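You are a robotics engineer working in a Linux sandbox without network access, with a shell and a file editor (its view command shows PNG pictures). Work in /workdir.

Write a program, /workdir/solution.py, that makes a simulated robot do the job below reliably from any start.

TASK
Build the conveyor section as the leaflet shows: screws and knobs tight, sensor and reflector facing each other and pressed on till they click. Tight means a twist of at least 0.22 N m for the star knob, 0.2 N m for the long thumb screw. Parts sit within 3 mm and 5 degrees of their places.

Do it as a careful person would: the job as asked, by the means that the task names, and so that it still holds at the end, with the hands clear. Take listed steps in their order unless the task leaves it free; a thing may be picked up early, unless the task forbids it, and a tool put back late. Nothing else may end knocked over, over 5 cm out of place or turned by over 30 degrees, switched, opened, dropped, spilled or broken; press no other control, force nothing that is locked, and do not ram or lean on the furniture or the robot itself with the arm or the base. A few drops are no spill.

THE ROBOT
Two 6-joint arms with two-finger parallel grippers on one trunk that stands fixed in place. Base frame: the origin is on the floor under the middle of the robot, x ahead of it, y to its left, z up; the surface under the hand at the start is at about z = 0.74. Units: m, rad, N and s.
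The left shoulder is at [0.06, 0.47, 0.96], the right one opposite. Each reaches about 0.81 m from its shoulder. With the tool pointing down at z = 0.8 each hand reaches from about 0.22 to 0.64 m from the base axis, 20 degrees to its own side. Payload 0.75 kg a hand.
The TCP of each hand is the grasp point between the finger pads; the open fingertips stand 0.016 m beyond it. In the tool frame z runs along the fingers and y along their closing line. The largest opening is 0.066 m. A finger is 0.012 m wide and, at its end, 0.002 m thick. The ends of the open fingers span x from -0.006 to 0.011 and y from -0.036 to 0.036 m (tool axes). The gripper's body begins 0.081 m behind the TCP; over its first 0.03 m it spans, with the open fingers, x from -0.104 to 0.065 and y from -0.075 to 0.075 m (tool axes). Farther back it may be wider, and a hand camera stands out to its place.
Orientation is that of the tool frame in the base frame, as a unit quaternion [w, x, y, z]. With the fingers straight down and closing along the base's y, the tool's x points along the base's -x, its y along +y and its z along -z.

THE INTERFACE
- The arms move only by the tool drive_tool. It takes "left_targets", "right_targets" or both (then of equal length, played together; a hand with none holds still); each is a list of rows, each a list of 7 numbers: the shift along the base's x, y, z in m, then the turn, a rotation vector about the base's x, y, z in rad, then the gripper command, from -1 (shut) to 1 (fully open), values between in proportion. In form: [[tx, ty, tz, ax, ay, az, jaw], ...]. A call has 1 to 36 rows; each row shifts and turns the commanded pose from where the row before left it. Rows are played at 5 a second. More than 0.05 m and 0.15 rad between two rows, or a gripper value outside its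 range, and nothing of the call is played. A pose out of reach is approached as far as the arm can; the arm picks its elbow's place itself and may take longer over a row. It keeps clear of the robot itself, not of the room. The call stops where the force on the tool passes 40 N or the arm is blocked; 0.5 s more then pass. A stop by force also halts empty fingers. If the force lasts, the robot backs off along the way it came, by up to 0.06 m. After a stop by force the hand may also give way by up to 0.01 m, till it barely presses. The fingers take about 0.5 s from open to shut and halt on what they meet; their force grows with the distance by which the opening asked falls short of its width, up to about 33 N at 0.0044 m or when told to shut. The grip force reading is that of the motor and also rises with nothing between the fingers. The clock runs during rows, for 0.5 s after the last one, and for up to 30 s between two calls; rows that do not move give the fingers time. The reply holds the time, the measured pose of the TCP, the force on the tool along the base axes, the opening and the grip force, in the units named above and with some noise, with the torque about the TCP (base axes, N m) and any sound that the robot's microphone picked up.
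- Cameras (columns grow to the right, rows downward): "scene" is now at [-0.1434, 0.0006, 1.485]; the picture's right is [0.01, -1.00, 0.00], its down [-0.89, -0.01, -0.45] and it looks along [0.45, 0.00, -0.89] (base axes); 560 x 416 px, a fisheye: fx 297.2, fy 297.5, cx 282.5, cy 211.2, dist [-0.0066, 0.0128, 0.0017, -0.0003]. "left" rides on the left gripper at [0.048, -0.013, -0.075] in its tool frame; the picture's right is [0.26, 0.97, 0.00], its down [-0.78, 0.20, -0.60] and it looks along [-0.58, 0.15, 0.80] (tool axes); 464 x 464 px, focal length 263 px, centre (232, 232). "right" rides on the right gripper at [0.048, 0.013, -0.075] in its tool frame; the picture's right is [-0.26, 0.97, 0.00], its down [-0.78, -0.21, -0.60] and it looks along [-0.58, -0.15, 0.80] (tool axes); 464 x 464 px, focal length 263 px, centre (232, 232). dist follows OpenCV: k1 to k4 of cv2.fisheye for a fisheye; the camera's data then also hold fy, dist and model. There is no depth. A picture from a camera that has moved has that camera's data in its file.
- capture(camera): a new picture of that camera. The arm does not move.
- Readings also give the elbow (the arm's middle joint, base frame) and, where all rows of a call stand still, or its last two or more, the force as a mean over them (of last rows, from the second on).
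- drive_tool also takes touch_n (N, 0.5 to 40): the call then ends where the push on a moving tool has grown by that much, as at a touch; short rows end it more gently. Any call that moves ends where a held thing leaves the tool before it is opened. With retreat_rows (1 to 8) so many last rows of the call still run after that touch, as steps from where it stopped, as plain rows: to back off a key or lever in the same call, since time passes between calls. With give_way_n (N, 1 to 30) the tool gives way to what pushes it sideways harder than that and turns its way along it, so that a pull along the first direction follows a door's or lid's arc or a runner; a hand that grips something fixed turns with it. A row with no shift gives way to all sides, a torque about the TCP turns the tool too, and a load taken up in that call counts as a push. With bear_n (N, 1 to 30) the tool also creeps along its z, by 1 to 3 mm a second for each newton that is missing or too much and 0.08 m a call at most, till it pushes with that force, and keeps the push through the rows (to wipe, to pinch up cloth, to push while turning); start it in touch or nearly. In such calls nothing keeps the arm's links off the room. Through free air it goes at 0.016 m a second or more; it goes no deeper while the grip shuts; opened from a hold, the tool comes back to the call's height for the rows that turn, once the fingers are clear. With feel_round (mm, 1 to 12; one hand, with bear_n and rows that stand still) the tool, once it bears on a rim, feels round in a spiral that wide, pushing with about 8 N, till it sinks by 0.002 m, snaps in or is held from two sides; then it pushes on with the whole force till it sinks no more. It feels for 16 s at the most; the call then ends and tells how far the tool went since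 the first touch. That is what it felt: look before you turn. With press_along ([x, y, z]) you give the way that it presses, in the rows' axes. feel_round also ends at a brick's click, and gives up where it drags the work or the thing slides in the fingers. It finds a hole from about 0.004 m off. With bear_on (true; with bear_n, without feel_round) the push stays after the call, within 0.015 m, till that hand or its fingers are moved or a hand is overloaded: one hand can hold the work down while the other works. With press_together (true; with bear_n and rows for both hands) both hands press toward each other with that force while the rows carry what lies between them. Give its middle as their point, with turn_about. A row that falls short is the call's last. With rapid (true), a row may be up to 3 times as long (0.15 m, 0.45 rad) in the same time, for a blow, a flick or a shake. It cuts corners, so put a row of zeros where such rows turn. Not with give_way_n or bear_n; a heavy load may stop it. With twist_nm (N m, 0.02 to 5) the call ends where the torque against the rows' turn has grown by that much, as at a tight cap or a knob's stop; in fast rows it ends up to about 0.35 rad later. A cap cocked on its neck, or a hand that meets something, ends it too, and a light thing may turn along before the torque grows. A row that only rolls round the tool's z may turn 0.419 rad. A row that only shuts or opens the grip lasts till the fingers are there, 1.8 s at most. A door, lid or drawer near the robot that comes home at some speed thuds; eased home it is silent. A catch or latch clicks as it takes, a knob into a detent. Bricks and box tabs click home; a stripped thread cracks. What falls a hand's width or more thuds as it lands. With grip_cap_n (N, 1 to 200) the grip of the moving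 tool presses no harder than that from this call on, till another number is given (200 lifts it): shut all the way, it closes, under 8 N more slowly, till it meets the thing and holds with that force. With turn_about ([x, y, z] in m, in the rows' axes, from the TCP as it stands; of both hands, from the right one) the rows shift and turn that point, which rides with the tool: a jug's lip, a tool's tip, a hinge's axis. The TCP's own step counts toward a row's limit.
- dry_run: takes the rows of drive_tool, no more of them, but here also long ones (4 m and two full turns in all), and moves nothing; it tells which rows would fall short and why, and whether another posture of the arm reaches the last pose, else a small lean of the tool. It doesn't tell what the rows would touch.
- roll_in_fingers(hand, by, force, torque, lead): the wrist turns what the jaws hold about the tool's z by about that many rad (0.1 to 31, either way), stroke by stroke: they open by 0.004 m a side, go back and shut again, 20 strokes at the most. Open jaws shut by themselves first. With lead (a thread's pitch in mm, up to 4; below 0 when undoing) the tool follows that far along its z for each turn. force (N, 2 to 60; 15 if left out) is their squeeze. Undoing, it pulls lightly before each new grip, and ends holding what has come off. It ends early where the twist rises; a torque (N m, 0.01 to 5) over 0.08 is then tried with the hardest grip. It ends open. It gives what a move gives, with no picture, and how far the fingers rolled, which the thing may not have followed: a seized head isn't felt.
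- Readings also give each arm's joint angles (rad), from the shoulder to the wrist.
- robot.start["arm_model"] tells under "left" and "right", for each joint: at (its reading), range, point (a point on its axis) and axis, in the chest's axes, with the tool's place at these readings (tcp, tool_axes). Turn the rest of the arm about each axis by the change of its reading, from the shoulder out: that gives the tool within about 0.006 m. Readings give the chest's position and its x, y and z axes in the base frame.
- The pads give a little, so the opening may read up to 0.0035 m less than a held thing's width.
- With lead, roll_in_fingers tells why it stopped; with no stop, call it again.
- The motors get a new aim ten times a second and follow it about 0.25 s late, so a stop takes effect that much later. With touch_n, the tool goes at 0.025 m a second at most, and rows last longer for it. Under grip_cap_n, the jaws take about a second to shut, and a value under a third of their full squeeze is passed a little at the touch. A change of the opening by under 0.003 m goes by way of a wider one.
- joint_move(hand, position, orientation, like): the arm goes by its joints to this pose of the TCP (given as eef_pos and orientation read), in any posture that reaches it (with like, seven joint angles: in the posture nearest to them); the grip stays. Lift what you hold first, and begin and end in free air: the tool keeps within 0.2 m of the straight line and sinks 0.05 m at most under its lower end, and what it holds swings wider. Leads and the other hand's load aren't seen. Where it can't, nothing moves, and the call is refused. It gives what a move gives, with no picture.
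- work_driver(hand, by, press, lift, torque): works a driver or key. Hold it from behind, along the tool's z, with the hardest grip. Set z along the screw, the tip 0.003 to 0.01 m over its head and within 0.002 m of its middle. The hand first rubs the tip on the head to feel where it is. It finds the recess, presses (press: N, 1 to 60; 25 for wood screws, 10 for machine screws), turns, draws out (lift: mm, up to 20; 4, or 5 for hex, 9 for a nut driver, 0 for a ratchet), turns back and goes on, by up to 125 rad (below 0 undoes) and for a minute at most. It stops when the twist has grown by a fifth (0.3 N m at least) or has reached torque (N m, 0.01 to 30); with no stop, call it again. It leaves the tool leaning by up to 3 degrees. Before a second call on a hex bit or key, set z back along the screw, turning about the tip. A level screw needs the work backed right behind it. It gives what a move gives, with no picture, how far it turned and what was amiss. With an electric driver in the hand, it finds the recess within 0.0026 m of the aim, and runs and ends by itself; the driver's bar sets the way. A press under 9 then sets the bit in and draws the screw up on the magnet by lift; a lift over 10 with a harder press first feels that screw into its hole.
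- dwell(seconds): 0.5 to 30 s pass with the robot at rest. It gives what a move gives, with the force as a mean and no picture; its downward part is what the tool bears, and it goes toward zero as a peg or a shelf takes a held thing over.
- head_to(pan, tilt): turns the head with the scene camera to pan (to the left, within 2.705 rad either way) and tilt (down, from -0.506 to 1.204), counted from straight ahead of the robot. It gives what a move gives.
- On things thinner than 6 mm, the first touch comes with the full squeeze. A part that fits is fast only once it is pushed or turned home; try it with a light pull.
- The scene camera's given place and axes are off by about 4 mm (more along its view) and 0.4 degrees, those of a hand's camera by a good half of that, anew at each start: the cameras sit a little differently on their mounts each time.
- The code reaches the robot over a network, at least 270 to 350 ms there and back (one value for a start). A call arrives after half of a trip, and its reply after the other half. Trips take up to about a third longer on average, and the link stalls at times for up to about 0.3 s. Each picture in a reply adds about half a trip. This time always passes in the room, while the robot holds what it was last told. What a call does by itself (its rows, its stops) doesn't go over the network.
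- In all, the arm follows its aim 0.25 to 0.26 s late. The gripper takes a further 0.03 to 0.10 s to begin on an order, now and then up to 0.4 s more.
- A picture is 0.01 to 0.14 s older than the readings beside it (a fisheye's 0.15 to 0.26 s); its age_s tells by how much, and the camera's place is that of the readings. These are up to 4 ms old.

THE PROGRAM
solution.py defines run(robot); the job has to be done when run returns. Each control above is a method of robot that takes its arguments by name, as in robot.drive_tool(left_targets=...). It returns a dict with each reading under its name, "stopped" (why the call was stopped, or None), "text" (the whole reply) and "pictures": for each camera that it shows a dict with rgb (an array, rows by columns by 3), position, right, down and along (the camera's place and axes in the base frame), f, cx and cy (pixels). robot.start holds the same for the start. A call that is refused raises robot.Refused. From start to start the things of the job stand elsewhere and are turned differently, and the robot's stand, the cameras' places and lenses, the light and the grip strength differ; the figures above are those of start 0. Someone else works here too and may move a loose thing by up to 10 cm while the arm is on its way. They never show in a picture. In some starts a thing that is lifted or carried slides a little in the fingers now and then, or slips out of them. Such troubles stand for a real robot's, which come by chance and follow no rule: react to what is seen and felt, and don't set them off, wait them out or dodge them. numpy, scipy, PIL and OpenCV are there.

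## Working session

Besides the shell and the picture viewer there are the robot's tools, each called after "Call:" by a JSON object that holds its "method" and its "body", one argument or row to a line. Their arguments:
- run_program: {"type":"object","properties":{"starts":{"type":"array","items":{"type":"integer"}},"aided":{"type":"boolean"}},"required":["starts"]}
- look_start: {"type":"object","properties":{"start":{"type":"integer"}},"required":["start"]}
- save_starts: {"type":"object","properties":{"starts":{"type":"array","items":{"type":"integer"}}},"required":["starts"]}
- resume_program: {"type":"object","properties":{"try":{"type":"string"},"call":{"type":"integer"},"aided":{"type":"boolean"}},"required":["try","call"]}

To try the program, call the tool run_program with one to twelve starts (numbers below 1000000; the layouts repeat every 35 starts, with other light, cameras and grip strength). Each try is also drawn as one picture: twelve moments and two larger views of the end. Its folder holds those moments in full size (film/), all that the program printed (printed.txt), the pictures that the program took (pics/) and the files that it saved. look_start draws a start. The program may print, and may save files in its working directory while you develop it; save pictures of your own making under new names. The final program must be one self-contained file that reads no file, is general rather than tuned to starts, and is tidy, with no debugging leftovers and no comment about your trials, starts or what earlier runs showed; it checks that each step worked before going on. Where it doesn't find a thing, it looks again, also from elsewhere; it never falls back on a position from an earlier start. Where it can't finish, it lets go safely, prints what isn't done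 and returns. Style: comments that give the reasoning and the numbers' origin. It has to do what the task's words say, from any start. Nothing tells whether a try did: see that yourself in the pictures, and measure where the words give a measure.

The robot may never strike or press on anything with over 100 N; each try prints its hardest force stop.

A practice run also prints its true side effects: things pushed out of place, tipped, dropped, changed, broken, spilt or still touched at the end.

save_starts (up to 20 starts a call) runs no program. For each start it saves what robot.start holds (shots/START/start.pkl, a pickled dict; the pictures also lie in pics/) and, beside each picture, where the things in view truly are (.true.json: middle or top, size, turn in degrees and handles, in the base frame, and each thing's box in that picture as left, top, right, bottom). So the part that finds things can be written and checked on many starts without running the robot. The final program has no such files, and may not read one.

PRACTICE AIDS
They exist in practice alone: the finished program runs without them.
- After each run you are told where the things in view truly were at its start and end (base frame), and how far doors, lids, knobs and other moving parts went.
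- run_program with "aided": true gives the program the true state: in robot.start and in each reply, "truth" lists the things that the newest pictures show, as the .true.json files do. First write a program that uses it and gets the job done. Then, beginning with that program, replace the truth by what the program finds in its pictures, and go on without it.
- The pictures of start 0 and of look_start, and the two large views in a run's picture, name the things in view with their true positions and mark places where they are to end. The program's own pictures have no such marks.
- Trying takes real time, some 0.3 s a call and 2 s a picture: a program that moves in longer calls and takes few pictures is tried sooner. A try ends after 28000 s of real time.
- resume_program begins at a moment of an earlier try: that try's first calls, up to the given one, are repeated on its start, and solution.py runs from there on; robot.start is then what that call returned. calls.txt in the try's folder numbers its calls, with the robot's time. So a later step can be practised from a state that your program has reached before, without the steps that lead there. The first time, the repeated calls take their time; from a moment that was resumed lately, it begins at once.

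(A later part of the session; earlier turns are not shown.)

Call:
{"method": "run_program", "body": {
  "starts": [1081,1086,1092,1054,1055,1056,1059,1060,1061,1062,1063,1070]
}}

```text
start 1081: the program ran to its end; ended at 531 s after 183 calls; force stops 0; side effects: none; picture: runs/041_start1081/film.png
truly, at the start (base frame, m): conveyor frame middle [0.512, 0.147, 0.785], turned -90.0 degrees; short steel roller middle [0.315, 0.491, 0.762], turned -91.0 degrees; short steel roller middle [0.365, 0.49, 0.762], turned -91.0 degrees; short steel roller middle [0.415, 0.489, 0.762], turned -91.0 degrees; short steel roller middle [0.465, 0.487, 0.762], turned -91.0 degrees; short steel roller middle [0.515, 0.486, 0.762], turned -91.0 degrees; short steel roller middle [0.565, 0.485, 0.762], turned -91.0 degrees; guide rail middle [0.305, 0.178, 0.751], turned -98.0 degrees; guide rail middle [0.457, 0.361, 0.751], turned 178.0 degrees; end stop middle [0.597, -0.226, 0.762], turned -168.0 degrees; star knob middle [0.326, -0.254, 0.752], turned -47.0 degrees; star knob middle [0.375, 0.204, 0.752], turned 112.0 degrees; long thumb screw middle [0.457, -0.296, 0.749], turned 67.0 degrees; long thumb screw middle [0.489, -0.075, 0.749], turned 93.0 degrees; light sensor middle [0.648, -0.103, 0.76], turned -63.0 degrees; reflector middle [0.387, 0.002, 0.76], turned 176.0 degrees
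truly, at the end (base frame, m): conveyor frame middle [0.512, 0.147, 0.785], turned -90.0 degrees; short steel roller middle [0.315, 0.491, 0.762], turned -91.0 degrees; short steel roller middle [0.365, 0.49, 0.762], turned -91.0 degrees; short steel roller middle [0.415, 0.489, 0.762], turned -91.0 degrees; short steel roller middle [0.465, 0.487, 0.762], turned -91.0 degrees; short steel roller middle [0.515, 0.486, 0.762], turned -91.0 degrees; short steel roller middle [0.565, 0.485, 0.762], turned -91.0 degrees; guide rail middle [0.413, 0.603, 0.751], turned 0.0 degrees; guide rail middle [0.457, 0.361, 0.751], turned 178.0 degrees; end stop middle [0.597, -0.226, 0.762], turned -168.0 degrees; star knob middle [0.326, -0.254, 0.752], turned -47.0 degrees; star knob middle [0.292, -0.038, 0.752], turned 48.0 degrees; long thumb screw middle [0.457, -0.296, 0.749], turned 67.0 degrees; long thumb screw middle [0.489, -0.075, 0.749], turned 93.0 degrees; light sensor middle [0.648, -0.103, 0.76], turned -63.0 degrees; reflector middle [0.345, -0.049, 0.76], turned 1.0 degrees
While bringing the frame near: no place was found to put the guide rail out of the way.
While bringing the frame near: no place was found to put the guide rail out of the way.
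While bringing the frame near: no place was found to put the guide rail out of the way.
While bringing the frame near: no place was found to put the guide rail out of the way.
While bringing the frame near: no place was found to put the guide rail out of the way.
While bringing the frame near: no place was found to put the guide rail out of the way.
While bringing the frame near: no place was found to put the guide rail out of the way.
Not done: roller 1, roller 2, roller 3, roller 4, roller 5, roller 6, end stop, far thumb screw, near thumb screw, far rail, near rail, far star knob, near star knob, reflector, light sensor.

start 1086: the program ran to its end; ended at 1686 s after 833 calls; force stops 0; side effects: none; picture: runs/041_start1086/film.png
truly, at the start (base frame, m): conveyor frame middle [0.5, -0.008, 0.785], turned -90.0 degrees; short steel roller middle [0.417, 0.394, 0.762], turned -104.0 degrees; short steel roller middle [0.465, 0.382, 0.762], turned -104.0 degrees; short steel roller middle [0.514, 0.37, 0.762], turned -104.0 degrees; short steel roller middle [0.563, 0.359, 0.762], turned -104.0 degrees; short steel roller middle [0.441, 0.246, 0.754], turned 2.0 degrees; short steel roller middle [0.66, 0.335, 0.762], turned -104.0 degrees; guide rail middle [0.303, 0.044, 0.751], turned -87.0 degrees; guide rail middle [0.376, 0.048, 0.751], turned 91.0 degrees; end stop middle [0.336, -0.284, 0.762], turned 77.0 degrees; star knob middle [0.443, -0.24, 0.752], turned 116.0 degrees; star knob middle [0.499, -0.485, 0.752], turned -4.0 degrees; long thumb screw middle [0.597, -0.336, 0.75], turned 26.0 degrees; long thumb screw middle [0.511, -0.251, 0.749], turned 167.0 degrees; light sensor middle [0.595, -0.461, 0.76], turned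 125.0 degrees; reflector middle [0.324, -0.41, 0.76], turned -9.0 degrees
truly, at the end (base frame, m): conveyor frame middle [0.389, 0.04, 0.785], turned -86.0 degrees; short steel roller middle [0.385, 0.088, 0.786], turned -176.0 degrees; short steel roller middle [0.383, 0.138, 0.786], turned -176.0 degrees; short steel roller middle [0.388, 0.038, 0.786], turned -176.0 degrees; short steel roller middle [0.392, -0.012, 0.786], turned -176.0 degrees; short steel roller middle [0.378, 0.188, 0.786], turned 4.0 degrees; short steel roller middle [0.395, -0.063, 0.786], turned -176.0 degrees; guide rail middle [0.464, 0.068, 0.807], turned -86.0 degrees; guide rail middle [0.31, 0.058, 0.807], turned 94.0 degrees; end stop middle [0.4, -0.111, 0.804], turned -86.0 degrees; star knob middle [0.465, 0.068, 0.83], turned -56.0 degrees; star knob middle [0.311, 0.057, 0.83], turned -171.0 degrees; long thumb screw middle [0.364, -0.12, 0.809], turned 160.0 degrees; long thumb screw middle [0.436, -0.115, 0.809], turned -159.0 degrees; light sensor middle [0.318, -0.043, 0.838], turned -86.0 degrees; reflector middle [0.471, -0.032, 0.838], turned -86.0 degrees
The conveyor section is built.

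start 1092: the program ran to its end; ended at 2767 s after 1356 calls; force stops 0; side effects: none; picture: runs/041_start1092/film.png
truly, at the start (base frame, m): conveyor frame middle [0.569, 0.083, 0.785], turned 89.0 degrees; short steel roller middle [0.44, 0.404, 0.762], turned -101.0 degrees; short steel roller middle [0.489, 0.394, 0.762], turned -101.0 degrees; short steel roller middle [0.538, 0.385, 0.762], turned -101.0 degrees; short steel roller middle [0.587, 0.375, 0.762], turned -101.0 degrees; short steel roller middle [0.636, 0.366, 0.762], turned -101.0 degrees; short steel roller middle [0.685, 0.357, 0.762], turned -101.0 degrees; guide rail middle [0.338, 0.05, 0.751], turned -93.0 degrees; guide rail middle [0.423, 0.071, 0.751], turned -88.0 degrees; end stop middle [0.378, -0.387, 0.762], turned 175.0 degrees; star knob middle [0.574, -0.212, 0.752], turned 160.0 degrees; star knob middle [0.388, -0.142, 0.752], turned -31.0 degrees; long thumb screw middle [0.372, -0.276, 0.749], turned -175.0 degrees; long thumb screw middle [0.474, -0.202, 0.749], turned -176.0 degrees; light sensor middle [0.555, -0.391, 0.76], turned 10.0 degrees; reflector middle [0.626, -0.321, 0.76], turned 3.0 degrees
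truly, at the end (base frame, m): conveyor frame middle [0.422, 0.135, 0.785], turned 85.0 degrees; short steel roller middle [0.428, 0.187, 0.786], turned 175.0 degrees; short steel roller middle [0.433, 0.235, 0.786], turned 175.0 degrees; short steel roller middle [0.422, 0.137, 0.786], turned 175.0 degrees; short steel roller middle [0.418, 0.087, 0.786], turned 175.0 degrees; short steel roller middle [0.414, 0.037, 0.786], turned 175.0 degrees; short steel roller middle [0.407, -0.013, 0.786], turned -5.0 degrees; guide rail middle [0.497, 0.105, 0.807], turned -95.0 degrees; guide rail middle [0.344, 0.118, 0.807], turned -95.0 degrees; end stop middle [0.438, 0.284, 0.804], turned 85.0 degrees; star knob middle [0.344, 0.119, 0.83], turned -19.0 degrees; star knob middle [0.497, 0.105, 0.83], turned 142.0 degrees; long thumb screw middle [0.401, 0.294, 0.809], turned -100.0 degrees; long thumb screw middle [0.473, 0.288, 0.809], turned -164.0 degrees; light sensor middle [0.506, 0.204, 0.838], turned 85.0 degrees; reflector middle [0.353, 0.218, 0.838], turned 83.0 degrees
While fitting the roller 5: the roller slipped out of the fingers.
While fitting the end stop: the end stop cannot be brought there as it now sits in the fingers.
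While fitting the far thumb screw: the thumb screw slipped out of the fingers.
While fitting the far thumb screw: the thumb screw would not go into its place.
While fitting the far thumb screw: the thumb screw would not go into its place.
The conveyor section is built.

start 1054: the program ran to its end; ended at 1722 s after 876 calls; force stops 0; side effects: none; picture: runs/041_start1054/film.png
truly, at the start (base frame, m): conveyor frame middle [0.502, 0.082, 0.785], turned -90.0 degrees; short steel roller middle [0.365, 0.442, 0.762], turned -104.0 degrees; short steel roller middle [0.413, 0.429, 0.762], turned -104.0 degrees; short steel roller middle [0.462, 0.417, 0.762], turned -104.0 degrees; short steel roller middle [0.51, 0.405, 0.762], turned -104.0 degrees; short steel roller middle [0.559, 0.393, 0.762], turned -104.0 degrees; short steel roller middle [0.607, 0.38, 0.762], turned -104.0 degrees; guide rail middle [0.27, 0.135, 0.751], turned -91.0 degrees; guide rail middle [0.36, 0.11, 0.751], turned -93.0 degrees; end stop middle [0.5, -0.193, 0.762], turned 113.0 degrees; star knob middle [0.365, -0.155, 0.752], turned -20.0 degrees; star knob middle [0.328, -0.483, 0.752], turned -78.0 degrees; long thumb screw middle [0.363, -0.266, 0.75], turned 105.0 degrees; long thumb screw middle [0.531, -0.293, 0.749], turned 25.0 degrees; light sensor middle [0.308, -0.215, 0.76], turned -98.0 degrees; reflector middle [0.363, -0.4, 0.76], turned -178.0 degrees
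truly, at the end (base frame, m): conveyor frame middle [0.363, 0.151, 0.785], turned -88.0 degrees; short steel roller middle [0.361, 0.25, 0.786], turned -178.0 degrees; short steel roller middle [0.359, 0.299, 0.786], turned -178.0 degrees; short steel roller middle [0.362, 0.2, 0.786], turned -178.0 degrees; short steel roller middle [0.364, 0.149, 0.786], turned -178.0 degrees; short steel roller middle [0.366, 0.1, 0.786], turned -178.0 degrees; short steel roller middle [0.367, 0.049, 0.786], turned -178.0 degrees; guide rail middle [0.439, 0.177, 0.807], turned -88.0 degrees; guide rail middle [0.286, 0.171, 0.807], turned -88.0 degrees; end stop middle [0.367, -0.001, 0.804], turned -87.0 degrees; star knob middle [0.439, 0.177, 0.83], turned 146.0 degrees; star knob middle [0.285, 0.171, 0.83], turned 130.0 degrees; long thumb screw middle [0.405, -0.005, 0.809], turned 138.0 degrees; long thumb screw middle [0.333, -0.007, 0.809], turned 87.0 degrees; light sensor middle [0.289, 0.071, 0.838], turned -87.0 degrees; reflector middle [0.443, 0.077, 0.838], turned -88.0 degrees
While fitting the end stop: the end stop is no longer where it was.
The conveyor section is built.

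start 1055: the program ran to its end; ended at 1835 s after 901 calls; force stops 0; side effects: none; picture: runs/041_start1055/film.png
truly, at the start (base frame, m): conveyor frame middle [0.518, -0.087, 0.785], turned -98.0 degrees; short steel roller middle [0.43, 0.209, 0.762], turned -67.0 degrees; short steel roller middle [0.476, 0.229, 0.762], turned -67.0 degrees; short steel roller middle [0.522, 0.248, 0.762], turned -67.0 degrees; short steel roller middle [0.568, 0.268, 0.762], turned -67.0 degrees; short steel roller middle [0.614, 0.287, 0.762], turned -67.0 degrees; short steel roller middle [0.66, 0.307, 0.762], turned -67.0 degrees; guide rail middle [0.299, -0.095, 0.751], turned -86.0 degrees; guide rail middle [0.354, -0.016, 0.751], turned -88.0 degrees; end stop middle [0.595, -0.467, 0.762], turned 52.0 degrees; star knob middle [0.34, -0.521, 0.752], turned 130.0 degrees; star knob middle [0.462, -0.571, 0.752], turned -63.0 degrees; long thumb screw middle [0.343, -0.296, 0.749], turned 46.0 degrees; long thumb screw middle [0.557, -0.315, 0.75], turned 71.0 degrees; light sensor middle [0.304, -0.403, 0.76], turned 49.0 degrees; reflector middle [0.356, -0.193, 0.76], turned -69.0 degrees
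truly, at the end (base frame, m): conveyor frame middle [0.387, -0.134, 0.785], turned -91.0 degrees; short steel roller middle [0.388, -0.135, 0.786], turned -1.0 degrees; short steel roller middle [0.389, -0.035, 0.786], turned -1.0 degrees; short steel roller middle [0.386, -0.086, 0.786], turned -1.0 degrees; short steel roller middle [0.389, -0.185, 0.786], turned -1.0 degrees; short steel roller middle [0.387, -0.236, 0.786], turned -1.0 degrees; short steel roller middle [0.387, 0.015, 0.786], turned -1.0 degrees; guide rail middle [0.464, -0.111, 0.807], turned 89.0 degrees; guide rail middle [0.31, -0.11, 0.807], turned -91.0 degrees; end stop middle [0.386, -0.284, 0.804], turned -91.0 degrees; star knob middle [0.464, -0.111, 0.83], turned -41.0 degrees; star knob middle [0.31, -0.11, 0.83], turned 140.0 degrees; long thumb screw middle [0.349, -0.29, 0.809], turned -147.0 degrees; long thumb screw middle [0.421, -0.291, 0.809], turned -110.0 degrees; light sensor middle [0.309, -0.21, 0.838], turned -91.0 degrees; reflector middle [0.463, -0.211, 0.838], turned -90.0 degrees
The conveyor section is built.

start 1056: the program ran to its end; ended at 2002 s after 980 calls; force stops 0; side effects: none; picture: runs/041_start1056/film.png
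truly, at the start (base frame, m): conveyor frame middle [0.537, 0.129, 0.785], turned -85.0 degrees; short steel roller middle [0.303, 0.458, 0.762], turned -95.0 degrees; short steel roller middle [0.353, 0.454, 0.762], turned -95.0 degrees; short steel roller middle [0.403, 0.45, 0.762], turned -95.0 degrees; short steel roller middle [0.453, 0.446, 0.762], turned -95.0 degrees; short steel roller middle [0.503, 0.442, 0.762], turned -95.0 degrees; short steel roller middle [0.727, 0.402, 0.754], turned 48.0 degrees; guide rail middle [0.301, 0.165, 0.751], turned 84.0 degrees; guide rail middle [0.377, 0.163, 0.751], turned 88.0 degrees; end stop middle [0.459, -0.134, 0.762], turned -84.0 degrees; star knob middle [0.3, -0.099, 0.752], turned 92.0 degrees; star knob middle [0.597, -0.157, 0.752], turned 31.0 degrees; long thumb screw middle [0.317, -0.345, 0.749], turned -145.0 degrees; long thumb screw middle [0.324, -0.036, 0.75], turned -84.0 degrees; light sensor middle [0.488, -0.374, 0.76], turned 86.0 degrees; reflector middle [0.441, -0.198, 0.76], turned 92.0 degrees
truly, at the end (base frame, m): conveyor frame middle [0.383, 0.189, 0.785], turned -100.0 degrees; short steel roller middle [0.383, 0.187, 0.786], turned 170.0 degrees; short steel roller middle [0.392, 0.237, 0.786], turned 170.0 degrees; short steel roller middle [0.407, 0.334, 0.786], turned -10.0 degrees; short steel roller middle [0.4, 0.286, 0.786], turned 170.0 degrees; short steel roller middle [0.372, 0.138, 0.786], turned -10.0 degrees; short steel roller middle [0.365, 0.088, 0.786], turned 170.0 degrees; guide rail middle [0.463, 0.197, 0.807], turned 80.0 degrees; guide rail middle [0.31, 0.226, 0.807], turned 80.0 degrees; end stop middle [0.357, 0.042, 0.804], turned -100.0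 degrees; star knob middle [0.462, 0.198, 0.83], turned -64.0 degrees; star knob middle [0.311, 0.225, 0.83], turned -150.0 degrees; long thumb screw middle [0.32, 0.041, 0.809], turned 174.0 degrees; long thumb screw middle [0.391, 0.028, 0.809], turned 122.0 degrees; light sensor middle [0.293, 0.127, 0.838], turned -100.0 degrees; reflector middle [0.445, 0.1, 0.838], turned -100.0 degrees
While fitting the light sensor: the light sensor cannot be brought there as it now sits in the fingers.
The conveyor section is built.

start 1059: the program ran to its end; ended at 2034 s after 1077 calls; force stops 0; side effects: none; picture: runs/041_start1059/film.png
truly, at the start (base frame, m): conveyor frame middle [0.524, 0.086, 0.785], turned -87.0 degrees; short steel roller middle [0.295, 0.381, 0.762], turned -87.0 degrees; short steel roller middle [0.345, 0.383, 0.762], turned -87.0 degrees; short steel roller middle [0.395, 0.386, 0.762], turned -87.0 degrees; short steel roller middle [0.445, 0.388, 0.762], turned -87.0 degrees; short steel roller middle [0.495, 0.391, 0.762], turned -87.0 degrees; short steel roller middle [0.545, 0.393, 0.762], turned -87.0 degrees; guide rail middle [0.291, 0.102, 0.751], turned -92.0 degrees; guide rail middle [0.382, 0.132, 0.751], turned -84.0 degrees; end stop middle [0.474, -0.173, 0.762], turned 154.0 degrees; star knob middle [0.37, -0.115, 0.752], turned -139.0 degrees; star knob middle [0.587, -0.146, 0.752], turned 62.0 degrees; long thumb screw middle [0.688, -0.26, 0.749], turned 171.0 degrees; long thumb screw middle [0.338, -0.249, 0.749], turned 25.0 degrees; light sensor middle [0.449, -0.387, 0.76], turned 127.0 degrees; reflector middle [0.612, -0.379, 0.76], turned -16.0 degrees
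truly, at the end (base frame, m): conveyor frame middle [0.431, 0.113, 0.785], turned -93.0 degrees; short steel roller middle [0.428, 0.062, 0.786], turned -3.0 degrees; short steel roller middle [0.43, 0.112, 0.786], turned -3.0 degrees; short steel roller middle [0.435, 0.212, 0.786], turned -3.0 degrees; short steel roller middle [0.437, 0.261, 0.786], turned -3.0 degrees; short steel roller middle [0.434, 0.162, 0.786], turned -3.0 degrees; short steel roller middle [0.425, 0.012, 0.786], turned -3.0 degrees; guide rail middle [0.51, 0.132, 0.807], turned -93.0 degrees; guide rail middle [0.355, 0.14, 0.807], turned -93.0 degrees; end stop middle [0.422, -0.038, 0.804], turned -94.0 degrees; star knob middle [0.509, 0.132, 0.83], turned -21.0 degrees; star knob middle [0.355, 0.14, 0.83], turned -155.0 degrees; long thumb screw middle [0.387, -0.042, 0.809], turned -150.0 degrees; long thumb screw middle [0.458, -0.045, 0.809], turned -162.0 degrees; light sensor middle [0.35, 0.041, 0.838], turned -92.0 degrees; reflector middle [0.504, 0.032, 0.838], turned -91.0 degrees
While fitting the far thumb screw: the thumb screw would not go into its place.
While fitting the far thumb screw: the end stop lies 12.5 mm off its holes.
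The conveyor section is built.

start 1060: the program ran to its end; ended at 2128 s after 1091 calls; force stops 0; side effects: none; picture: runs/041_start1060/film.png
truly, at the start (base frame, m): conveyor frame middle [0.551, -0.052, 0.785], turned -88.0 degrees; short steel roller middle [0.348, 0.302, 0.762], turned -94.0 degrees; short steel roller middle [0.398, 0.299, 0.762], turned -94.0 degrees; short steel roller middle [0.448, 0.295, 0.762], turned -94.0 degrees; short steel roller middle [0.497, 0.292, 0.762], turned -94.0 degrees; short steel roller middle [0.547, 0.288, 0.762], turned -94.0 degrees; short steel roller middle [0.597, 0.284, 0.762], turned -94.0 degrees; guide rail middle [0.319, 0.001, 0.751], turned 92.0 degrees; guide rail middle [0.39, -0.034, 0.751], turned -90.0 degrees; end stop middle [0.535, -0.324, 0.762], turned -79.0 degrees; star knob middle [0.415, -0.271, 0.752], turned -143.0 degrees; star knob middle [0.728, -0.292, 0.752], turned -63.0 degrees; long thumb screw middle [0.299, -0.353, 0.747], turned 111.0 degrees; long thumb screw middle [0.684, -0.494, 0.75], turned -149.0 degrees; light sensor middle [0.332, -0.273, 0.76], turned -80.0 degrees; reflector middle [0.381, -0.364, 0.76], turned -135.0 degrees
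truly, at the end (base frame, m): conveyor frame middle [0.408, -0.147, 0.785], turned -91.0 degrees; short steel roller middle [0.406, -0.199, 0.786], turned -1.0 degrees; short steel roller middle [0.409, -0.049, 0.786], turned -1.0 degrees; short steel roller middle [0.407, -0.148, 0.786], turned -1.0 degrees; short steel roller middle [0.407, -0.098, 0.786], turned -1.0 degrees; short steel roller middle [0.408, -0.249, 0.786], turned -1.0 degrees; short steel roller middle [0.409, 0.001, 0.786], turned -1.0 degrees; guide rail middle [0.485, -0.126, 0.807], turned 89.0 degrees; guide rail middle [0.332, -0.122, 0.807], turned -91.0 degrees; end stop middle [0.405, -0.298, 0.804], turned -92.0 degrees; star knob middle [0.485, -0.125, 0.83], turned 19.0 degrees; star knob middle [0.331, -0.122, 0.83], turned 168.0 degrees; long thumb screw middle [0.369, -0.303, 0.809], turned 129.0 degrees; long thumb screw middle [0.441, -0.304, 0.809], turned 164.0 degrees; light sensor middle [0.329, -0.222, 0.838], turned -91.0 degrees; reflector middle [0.483, -0.225, 0.838], turned -91.0 degrees
While bringing the frame near: the guide rail is no longer where it was.
While fitting the far thumb screw: the thumb screw slipped out of the fingers.
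The conveyor section is built.

start 1061: the program ran to its end; ended at 1898 s after 935 calls; force stops 0; side effects: none; picture: runs/041_start1061/film.png
truly, at the start (base frame, m): conveyor frame middle [0.499, 0.145, 0.785], turned -94.0 degrees; short steel roller middle [0.323, 0.435, 0.762], turned -91.0 degrees; short steel roller middle [0.373, 0.435, 0.762], turned -91.0 degrees; short steel roller middle [0.423, 0.434, 0.762], turned -91.0 degrees; short steel roller middle [0.697, 0.482, 0.754], turned -72.0 degrees; short steel roller middle [0.523, 0.433, 0.762], turned -91.0 degrees; short steel roller middle [0.573, 0.432, 0.762], turned -91.0 degrees; guide rail middle [0.281, 0.176, 0.751], turned -89.0 degrees; guide rail middle [0.34, 0.107, 0.751], turned -90.0 degrees; end stop middle [0.384, -0.085, 0.762], turned 93.0 degrees; star knob middle [0.37, -0.362, 0.752], turned 85.0 degrees; star knob middle [0.28, -0.19, 0.752], turned 24.0 degrees; long thumb screw middle [0.658, -0.268, 0.75], turned -101.0 degrees; long thumb screw middle [0.539, -0.157, 0.75], turned 9.0 degrees; light sensor middle [0.351, -0.168, 0.76], turned -29.0 degrees; reflector middle [0.482, -0.353, 0.76], turned 166.0 degrees
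truly, at the end (base frame, m): conveyor frame middle [0.376, 0.127, 0.785], turned -91.0 degrees; short steel roller middle [0.377, 0.174, 0.786], turned -1.0 degrees; short steel roller middle [0.378, 0.274, 0.786], turned -1.0 degrees; short steel roller middle [0.379, 0.224, 0.786], turned -1.0 degrees; short steel roller middle [0.376, 0.025, 0.786], turned 179.0 degrees; short steel roller middle [0.377, 0.125, 0.786], turned -1.0 degrees; short steel roller middle [0.377, 0.075, 0.786], turned -1.0 degrees; guide rail middle [0.454, 0.148, 0.807], turned -91.0 degrees; guide rail middle [0.3, 0.151, 0.807], turned -91.0 degrees; end stop middle [0.373, -0.024, 0.804], turned -91.0 degrees; star knob middle [0.299, 0.151, 0.83], turned -87.0 degrees; star knob middle [0.453, 0.149, 0.83], turned -121.0 degrees; long thumb screw middle [0.337, -0.029, 0.809], turned 21.0 degrees; long thumb screw middle [0.409, -0.03, 0.809], turned 110.0 degrees; light sensor middle [0.298, 0.051, 0.838], turned -91.0 degrees; reflector middle [0.452, 0.049, 0.838], turned -91.0 degrees
While fitting the near rail: the guide rail slipped out of the fingers.
The conveyor section is built.

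start 1062: the program ran to its end; ended at 1887 s after 994 calls; force stops 0; side effects: none; picture: runs/041_start1062/film.png
truly, at the start (base frame, m): conveyor frame middle [0.586, 0.138, 0.785], turned -86.0 degrees; short steel roller middle [0.359, 0.526, 0.762], turned -99.0 degrees; short steel roller middle [0.409, 0.518, 0.762], turned -99.0 degrees; short steel roller middle [0.458, 0.51, 0.762], turned -99.0 degrees; short steel roller middle [0.507, 0.502, 0.762], turned -99.0 degrees; short steel roller middle [0.722, 0.455, 0.754], turned 136.0 degrees; short steel roller middle [0.606, 0.486, 0.762], turned -99.0 degrees; guide rail middle [0.351, 0.114, 0.751], turned -96.0 degrees; guide rail middle [0.432, 0.167, 0.751], turned -93.0 degrees; end stop middle [0.606, -0.103, 0.762], turned -89.0 degrees; star knob middle [0.717, -0.158, 0.752], turned -81.0 degrees; star knob middle [0.491, -0.121, 0.752], turned -72.0 degrees; long thumb screw middle [0.321, -0.098, 0.749], turned -37.0 degrees; long thumb screw middle [0.431, -0.299, 0.749], turned 119.0 degrees; light sensor middle [0.365, -0.187, 0.76], turned 62.0 degrees; reflector middle [0.552, -0.302, 0.76], turned 176.0 degrees
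truly, at the end (base frame, m): conveyor frame middle [0.416, 0.234, 0.785], turned -91.0 degrees; short steel roller middle [0.416, 0.233, 0.786], turned 179.0 degrees; short steel roller middle [0.419, 0.332, 0.786], turned 179.0 degrees; short steel roller middle [0.417, 0.382, 0.786], turned 179.0 degrees; short steel roller middle [0.415, 0.283, 0.786], turned 179.0 degrees; short steel roller middle [0.414, 0.132, 0.786], turned 179.0 degrees; short steel roller middle [0.417, 0.182, 0.786], turned 179.0 degrees; guide rail middle [0.493, 0.256, 0.807], turned -90.0 degrees; guide rail middle [0.34, 0.258, 0.807], turned -90.0 degrees; end stop middle [0.414, 0.082, 0.804], turned -92.0 degrees; star knob middle [0.339, 0.258, 0.83], turned 79.0 degrees; star knob middle [0.493, 0.256, 0.83], turned -169.0 degrees; long thumb screw middle [0.378, 0.077, 0.809], turned 129.0 degrees; long thumb screw middle [0.45, 0.076, 0.809], turned 130.0 degrees; light sensor middle [0.338, 0.158, 0.838], turned -90.0 degrees; reflector middle [0.492, 0.156, 0.838], turned -90.0 degrees
While fitting the roller 6: the roller is no longer where it was.
The conveyor section is built.

start 1063: the program ran to its end; ended at 1793 s after 872 calls; force stops 0; side effects: none; picture: runs/041_start1063/film.png
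truly, at the start (base frame, m): conveyor frame middle [0.518, 0.086, 0.785], turned -84.0 degrees; short steel roller middle [0.312, 0.417, 0.762], turned -106.0 degrees; short steel roller middle [0.361, 0.404, 0.762], turned -106.0 degrees; short steel roller middle [0.409, 0.39, 0.762], turned -106.0 degrees; short steel roller middle [0.457, 0.377, 0.762], turned -106.0 degrees; short steel roller middle [0.505, 0.363, 0.762], turned -106.0 degrees; short steel roller middle [0.656, 0.45, 0.754], turned 99.0 degrees; guide rail middle [0.302, 0.006, 0.751], turned -97.0 degrees; guide rail middle [0.371, 0.057, 0.751], turned -95.0 degrees; end stop middle [0.624, -0.229, 0.762], turned -92.0 degrees; star knob middle [0.425, -0.176, 0.752], turned -51.0 degrees; star knob middle [0.332, -0.179, 0.752], turned -106.0 degrees; long thumb screw middle [0.336, -0.305, 0.75], turned 39.0 degrees; long thumb screw middle [0.384, -0.399, 0.75], turned 33.0 degrees; light sensor middle [0.477, -0.451, 0.76], turned -63.0 degrees; reflector middle [0.58, -0.124, 0.76], turned -27.0 degrees
truly, at the end (base frame, m): conveyor frame middle [0.401, 0.113, 0.785], turned -91.0 degrees; short steel roller middle [0.401, 0.062, 0.786], turned 179.0 degrees; short steel roller middle [0.401, 0.112, 0.786], turned 179.0 degrees; short steel roller middle [0.402, 0.212, 0.786], turned 179.0 degrees; short steel roller middle [0.404, 0.262, 0.786], turned 179.0 degrees; short steel roller middle [0.403, 0.162, 0.786], turned 179.0 degrees; short steel roller middle [0.401, 0.011, 0.786], turned 179.0 degrees; guide rail middle [0.479, 0.135, 0.807], turned -91.0 degrees; guide rail middle [0.324, 0.138, 0.807], turned -91.0 degrees; end stop middle [0.399, -0.037, 0.804],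 turned -91.0 degrees; star knob middle [0.478, 0.135, 0.83], turned 120.0 degrees; star knob middle [0.324, 0.137, 0.83], turned 37.0 degrees; long thumb screw middle [0.435, -0.044, 0.809], turned -176.0 degrees; long thumb screw middle [0.363, -0.043, 0.809], turned -154.0 degrees; light sensor middle [0.323, 0.037, 0.838], turned -91.0 degrees; reflector middle [0.477, 0.035, 0.838], turned -91.0 degrees
The conveyor section is built.

start 1070: the program ran to its end; ended at 1876 s after 940 calls; force stops 0; side effects: none; picture: runs/041_start1070/film.png
truly, at the start (base frame, m): conveyor frame middle [0.584, -0.033, 0.785], turned -88.0 degrees; short steel roller middle [0.413, 0.262, 0.762], turned -69.0 degrees; short steel roller middle [0.46, 0.28, 0.762], turned -69.0 degrees; short steel roller middle [0.506, 0.299, 0.762], turned -69.0 degrees; short steel roller middle [0.553, 0.317, 0.762], turned -69.0 degrees; short steel roller middle [0.599, 0.335, 0.762], turned -69.0 degrees; short steel roller middle [0.646, 0.353, 0.762], turned -69.0 degrees; guide rail middle [0.374, 0.016, 0.751], turned -90.0 degrees; guide rail middle [0.453, -0.018, 0.751], turned -92.0 degrees; end stop middle [0.481, -0.27, 0.762], turned 111.0 degrees; star knob middle [0.359, -0.314, 0.752], turned 45.0 degrees; star knob middle [0.623, -0.269, 0.752], turned -79.0 degrees; long thumb screw middle [0.624, -0.457, 0.75], turned -64.0 degrees; long thumb screw middle [0.336, -0.473, 0.749], turned -170.0 degrees; light sensor middle [0.487, -0.486, 0.76], turned -35.0 degrees; reflector middle [0.433, -0.497, 0.76], turned 172.0 degrees
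truly, at the end (base frame, m): conveyor frame middle [0.412, -0.141, 0.785], turned -93.0 degrees; short steel roller middle [0.413, -0.142, 0.786], turned -3.0 degrees; short steel roller middle [0.416, -0.042, 0.786], turned -3.0 degrees; short steel roller middle [0.415, -0.093, 0.786], turned -3.0 degrees; short steel roller middle [0.411, -0.192, 0.786], turned -3.0 degrees; short steel roller middle [0.405, -0.242, 0.786], turned -2.0 degrees; short steel roller middle [0.419, 0.007, 0.786], turned -3.0 degrees; guide rail middle [0.489, -0.122, 0.807], turned -93.0 degrees; guide rail middle [0.335, -0.114, 0.807], turned -93.0 degrees; end stop middle [0.404, -0.291, 0.804], turned -93.0 degrees; star knob middle [0.336, -0.114, 0.83], turned -93.0 degrees; star knob middle [0.49, -0.121, 0.83], turned 70.0 degrees; long thumb screw middle [0.369, -0.296, 0.809], turned -180.0 degrees; long thumb screw middle [0.441, -0.299, 0.809], turned -177.0 degrees; light sensor middle [0.331, -0.214, 0.838], turned -92.0 degrees; reflector middle [0.485, -0.221, 0.838], turned -93.0 degrees
While bringing the frame near: the end stop is no longer where it was.
The conveyor section is built.
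```

```bash
cd /workdir; cat runs/041_start1081/log.txt | cut -c1-200 | tail -90
```

```text
 392.8 p34 guide rail left score 0.96 n 260 [-0.  -0.2  0.1 -0.  -0.   0. ]
TROUBLE bringing the frame near no place was found to put the guide rail out of the way 
== checkpoint 147 bringing the frame near t=402
   lead 63 left 15.4
   lead 63 left 15.3
   lead 62 left 15.3
   lead 54 right 14.0
   lead 62 left 14.0
   lead 60 left 13.4
   lead 58 left 12.7
   lead 55 left 12.2
   lead 54 left 11.8
   lead 52 left 11.5
   lead 51 left 11.3
   lead 50 left 11.1
   lead 48 left 11.1
   lead 46 left 11.0
   lead 50 left 10.7
   lead 48 left 10.3
   lead 46 left 10.0
   lead 51 left 9.9
pull 9.9 left [ 0.08 -0.08  0.04] [0.51 0.14] to [0.41 0.15] -104 (np.float64(2.309540629572072), np.float64(-0.01222381047698895)) ['guide rail']
 424.6 p35 guide rail left score 0.95 n 261 [ 0.1  0.1  0.1 -0.   0.   0. ]
TROUBLE bringing the frame near no place was found to put the guide rail out of the way 
== checkpoint 156 bringing the frame near t=433
   lead 63 left 15.4
   lead 63 left 15.3
   lead 62 left 15.3
   lead 54 right 14.0
   lead 62 left 14.0
   lead 60 left 13.4
   lead 58 left 12.7
   lead 55 left 12.2
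   lead 54 left 11.8
   lead 52 left 11.5
   lead 51 left 11.3
   lead 50 left 11.1
   lead 48 left 11.1
   lead 46 left 11.0
   lead 50 left 10.7
   lead 48 left 10.3
   lead 46 left 10.0
   lead 51 left 9.9
pull 9.9 left [ 0.08 -0.08  0.04] [0.51 0.14] to [0.41 0.15] -104 (np.float64(2.309540629572072), np.float64(-0.01222381047698895)) ['guide rail']
 455.9 p36 guide rail left score 0.96 n 260 [ 0.1  0.1  0.  -0.  -0.   0. ]
TROUBLE bringing the frame near no place was found to put the guide rail out of the way 
== checkpoint 165 bringing the frame near t=464
   lead 63 left 15.4
   lead 63 left 15.3
   lead 62 left 15.3
   lead 54 right 14.0
   lead 62 left 14.0
   lead 60 left 13.4
   lead 58 left 12.7
   lead 55 left 12.2
   lead 54 left 11.8
   lead 52 left 11.5
   lead 51 left 11.3
   lead 50 left 11.1
   lead 48 left 11.1
   lead 46 left 11.0
   lead 50 left 10.7
   lead 48 left 10.3
   lead 46 left 10.0
   lead 51 left 9.9
pull 9.9 left [ 0.08 -0.08  0.04] [0.51 0.14] to [0.41 0.15] -104 (np.float64(2.309540629572072), np.float64(-0.01222381047698895)) ['guide rail']
 488.6 p37 guide rail left score 0.95 n 260 [-0.3  0.1 -0.1  0.   0.  -0. ]
TROUBLE bringing the frame near no place was found to put the guide rail out of the way 
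== checkpoint 174 bringing the frame near t=497
   lead 63 left 15.4
   lead 63 left 15.3
   lead 62 left 15.3
   lead 54 right 14.0
   lead 62 left 14.0
   lead 60 left 13.4
   lead 58 left 12.7
   lead 55 left 12.2
   lead 54 left 11.8
   lead 52 left 11.5
   lead 51 left 11.3
   lead 50 left 11.1
   lead 48 left 11.1
   lead 46 left 11.0
   lead 50 left 10.7
   lead 48 left 10.3
   lead 46 left 10.0
   lead 51 left 9.9
pull 9.9 left [ 0.08 -0.08  0.04] [0.51 0.14] to [0.41 0.15] -104 (np.float64(2.309540629572072), np.float64(-0.01222381047698895)) ['guide rail']
 521.7 p38 guide rail left score 0.96 n 261 [ 0.2 -0.1  0.1  0.  -0.  -0. ]
TROUBLE bringing the frame near no place was found to put the guide rail out of the way 
```

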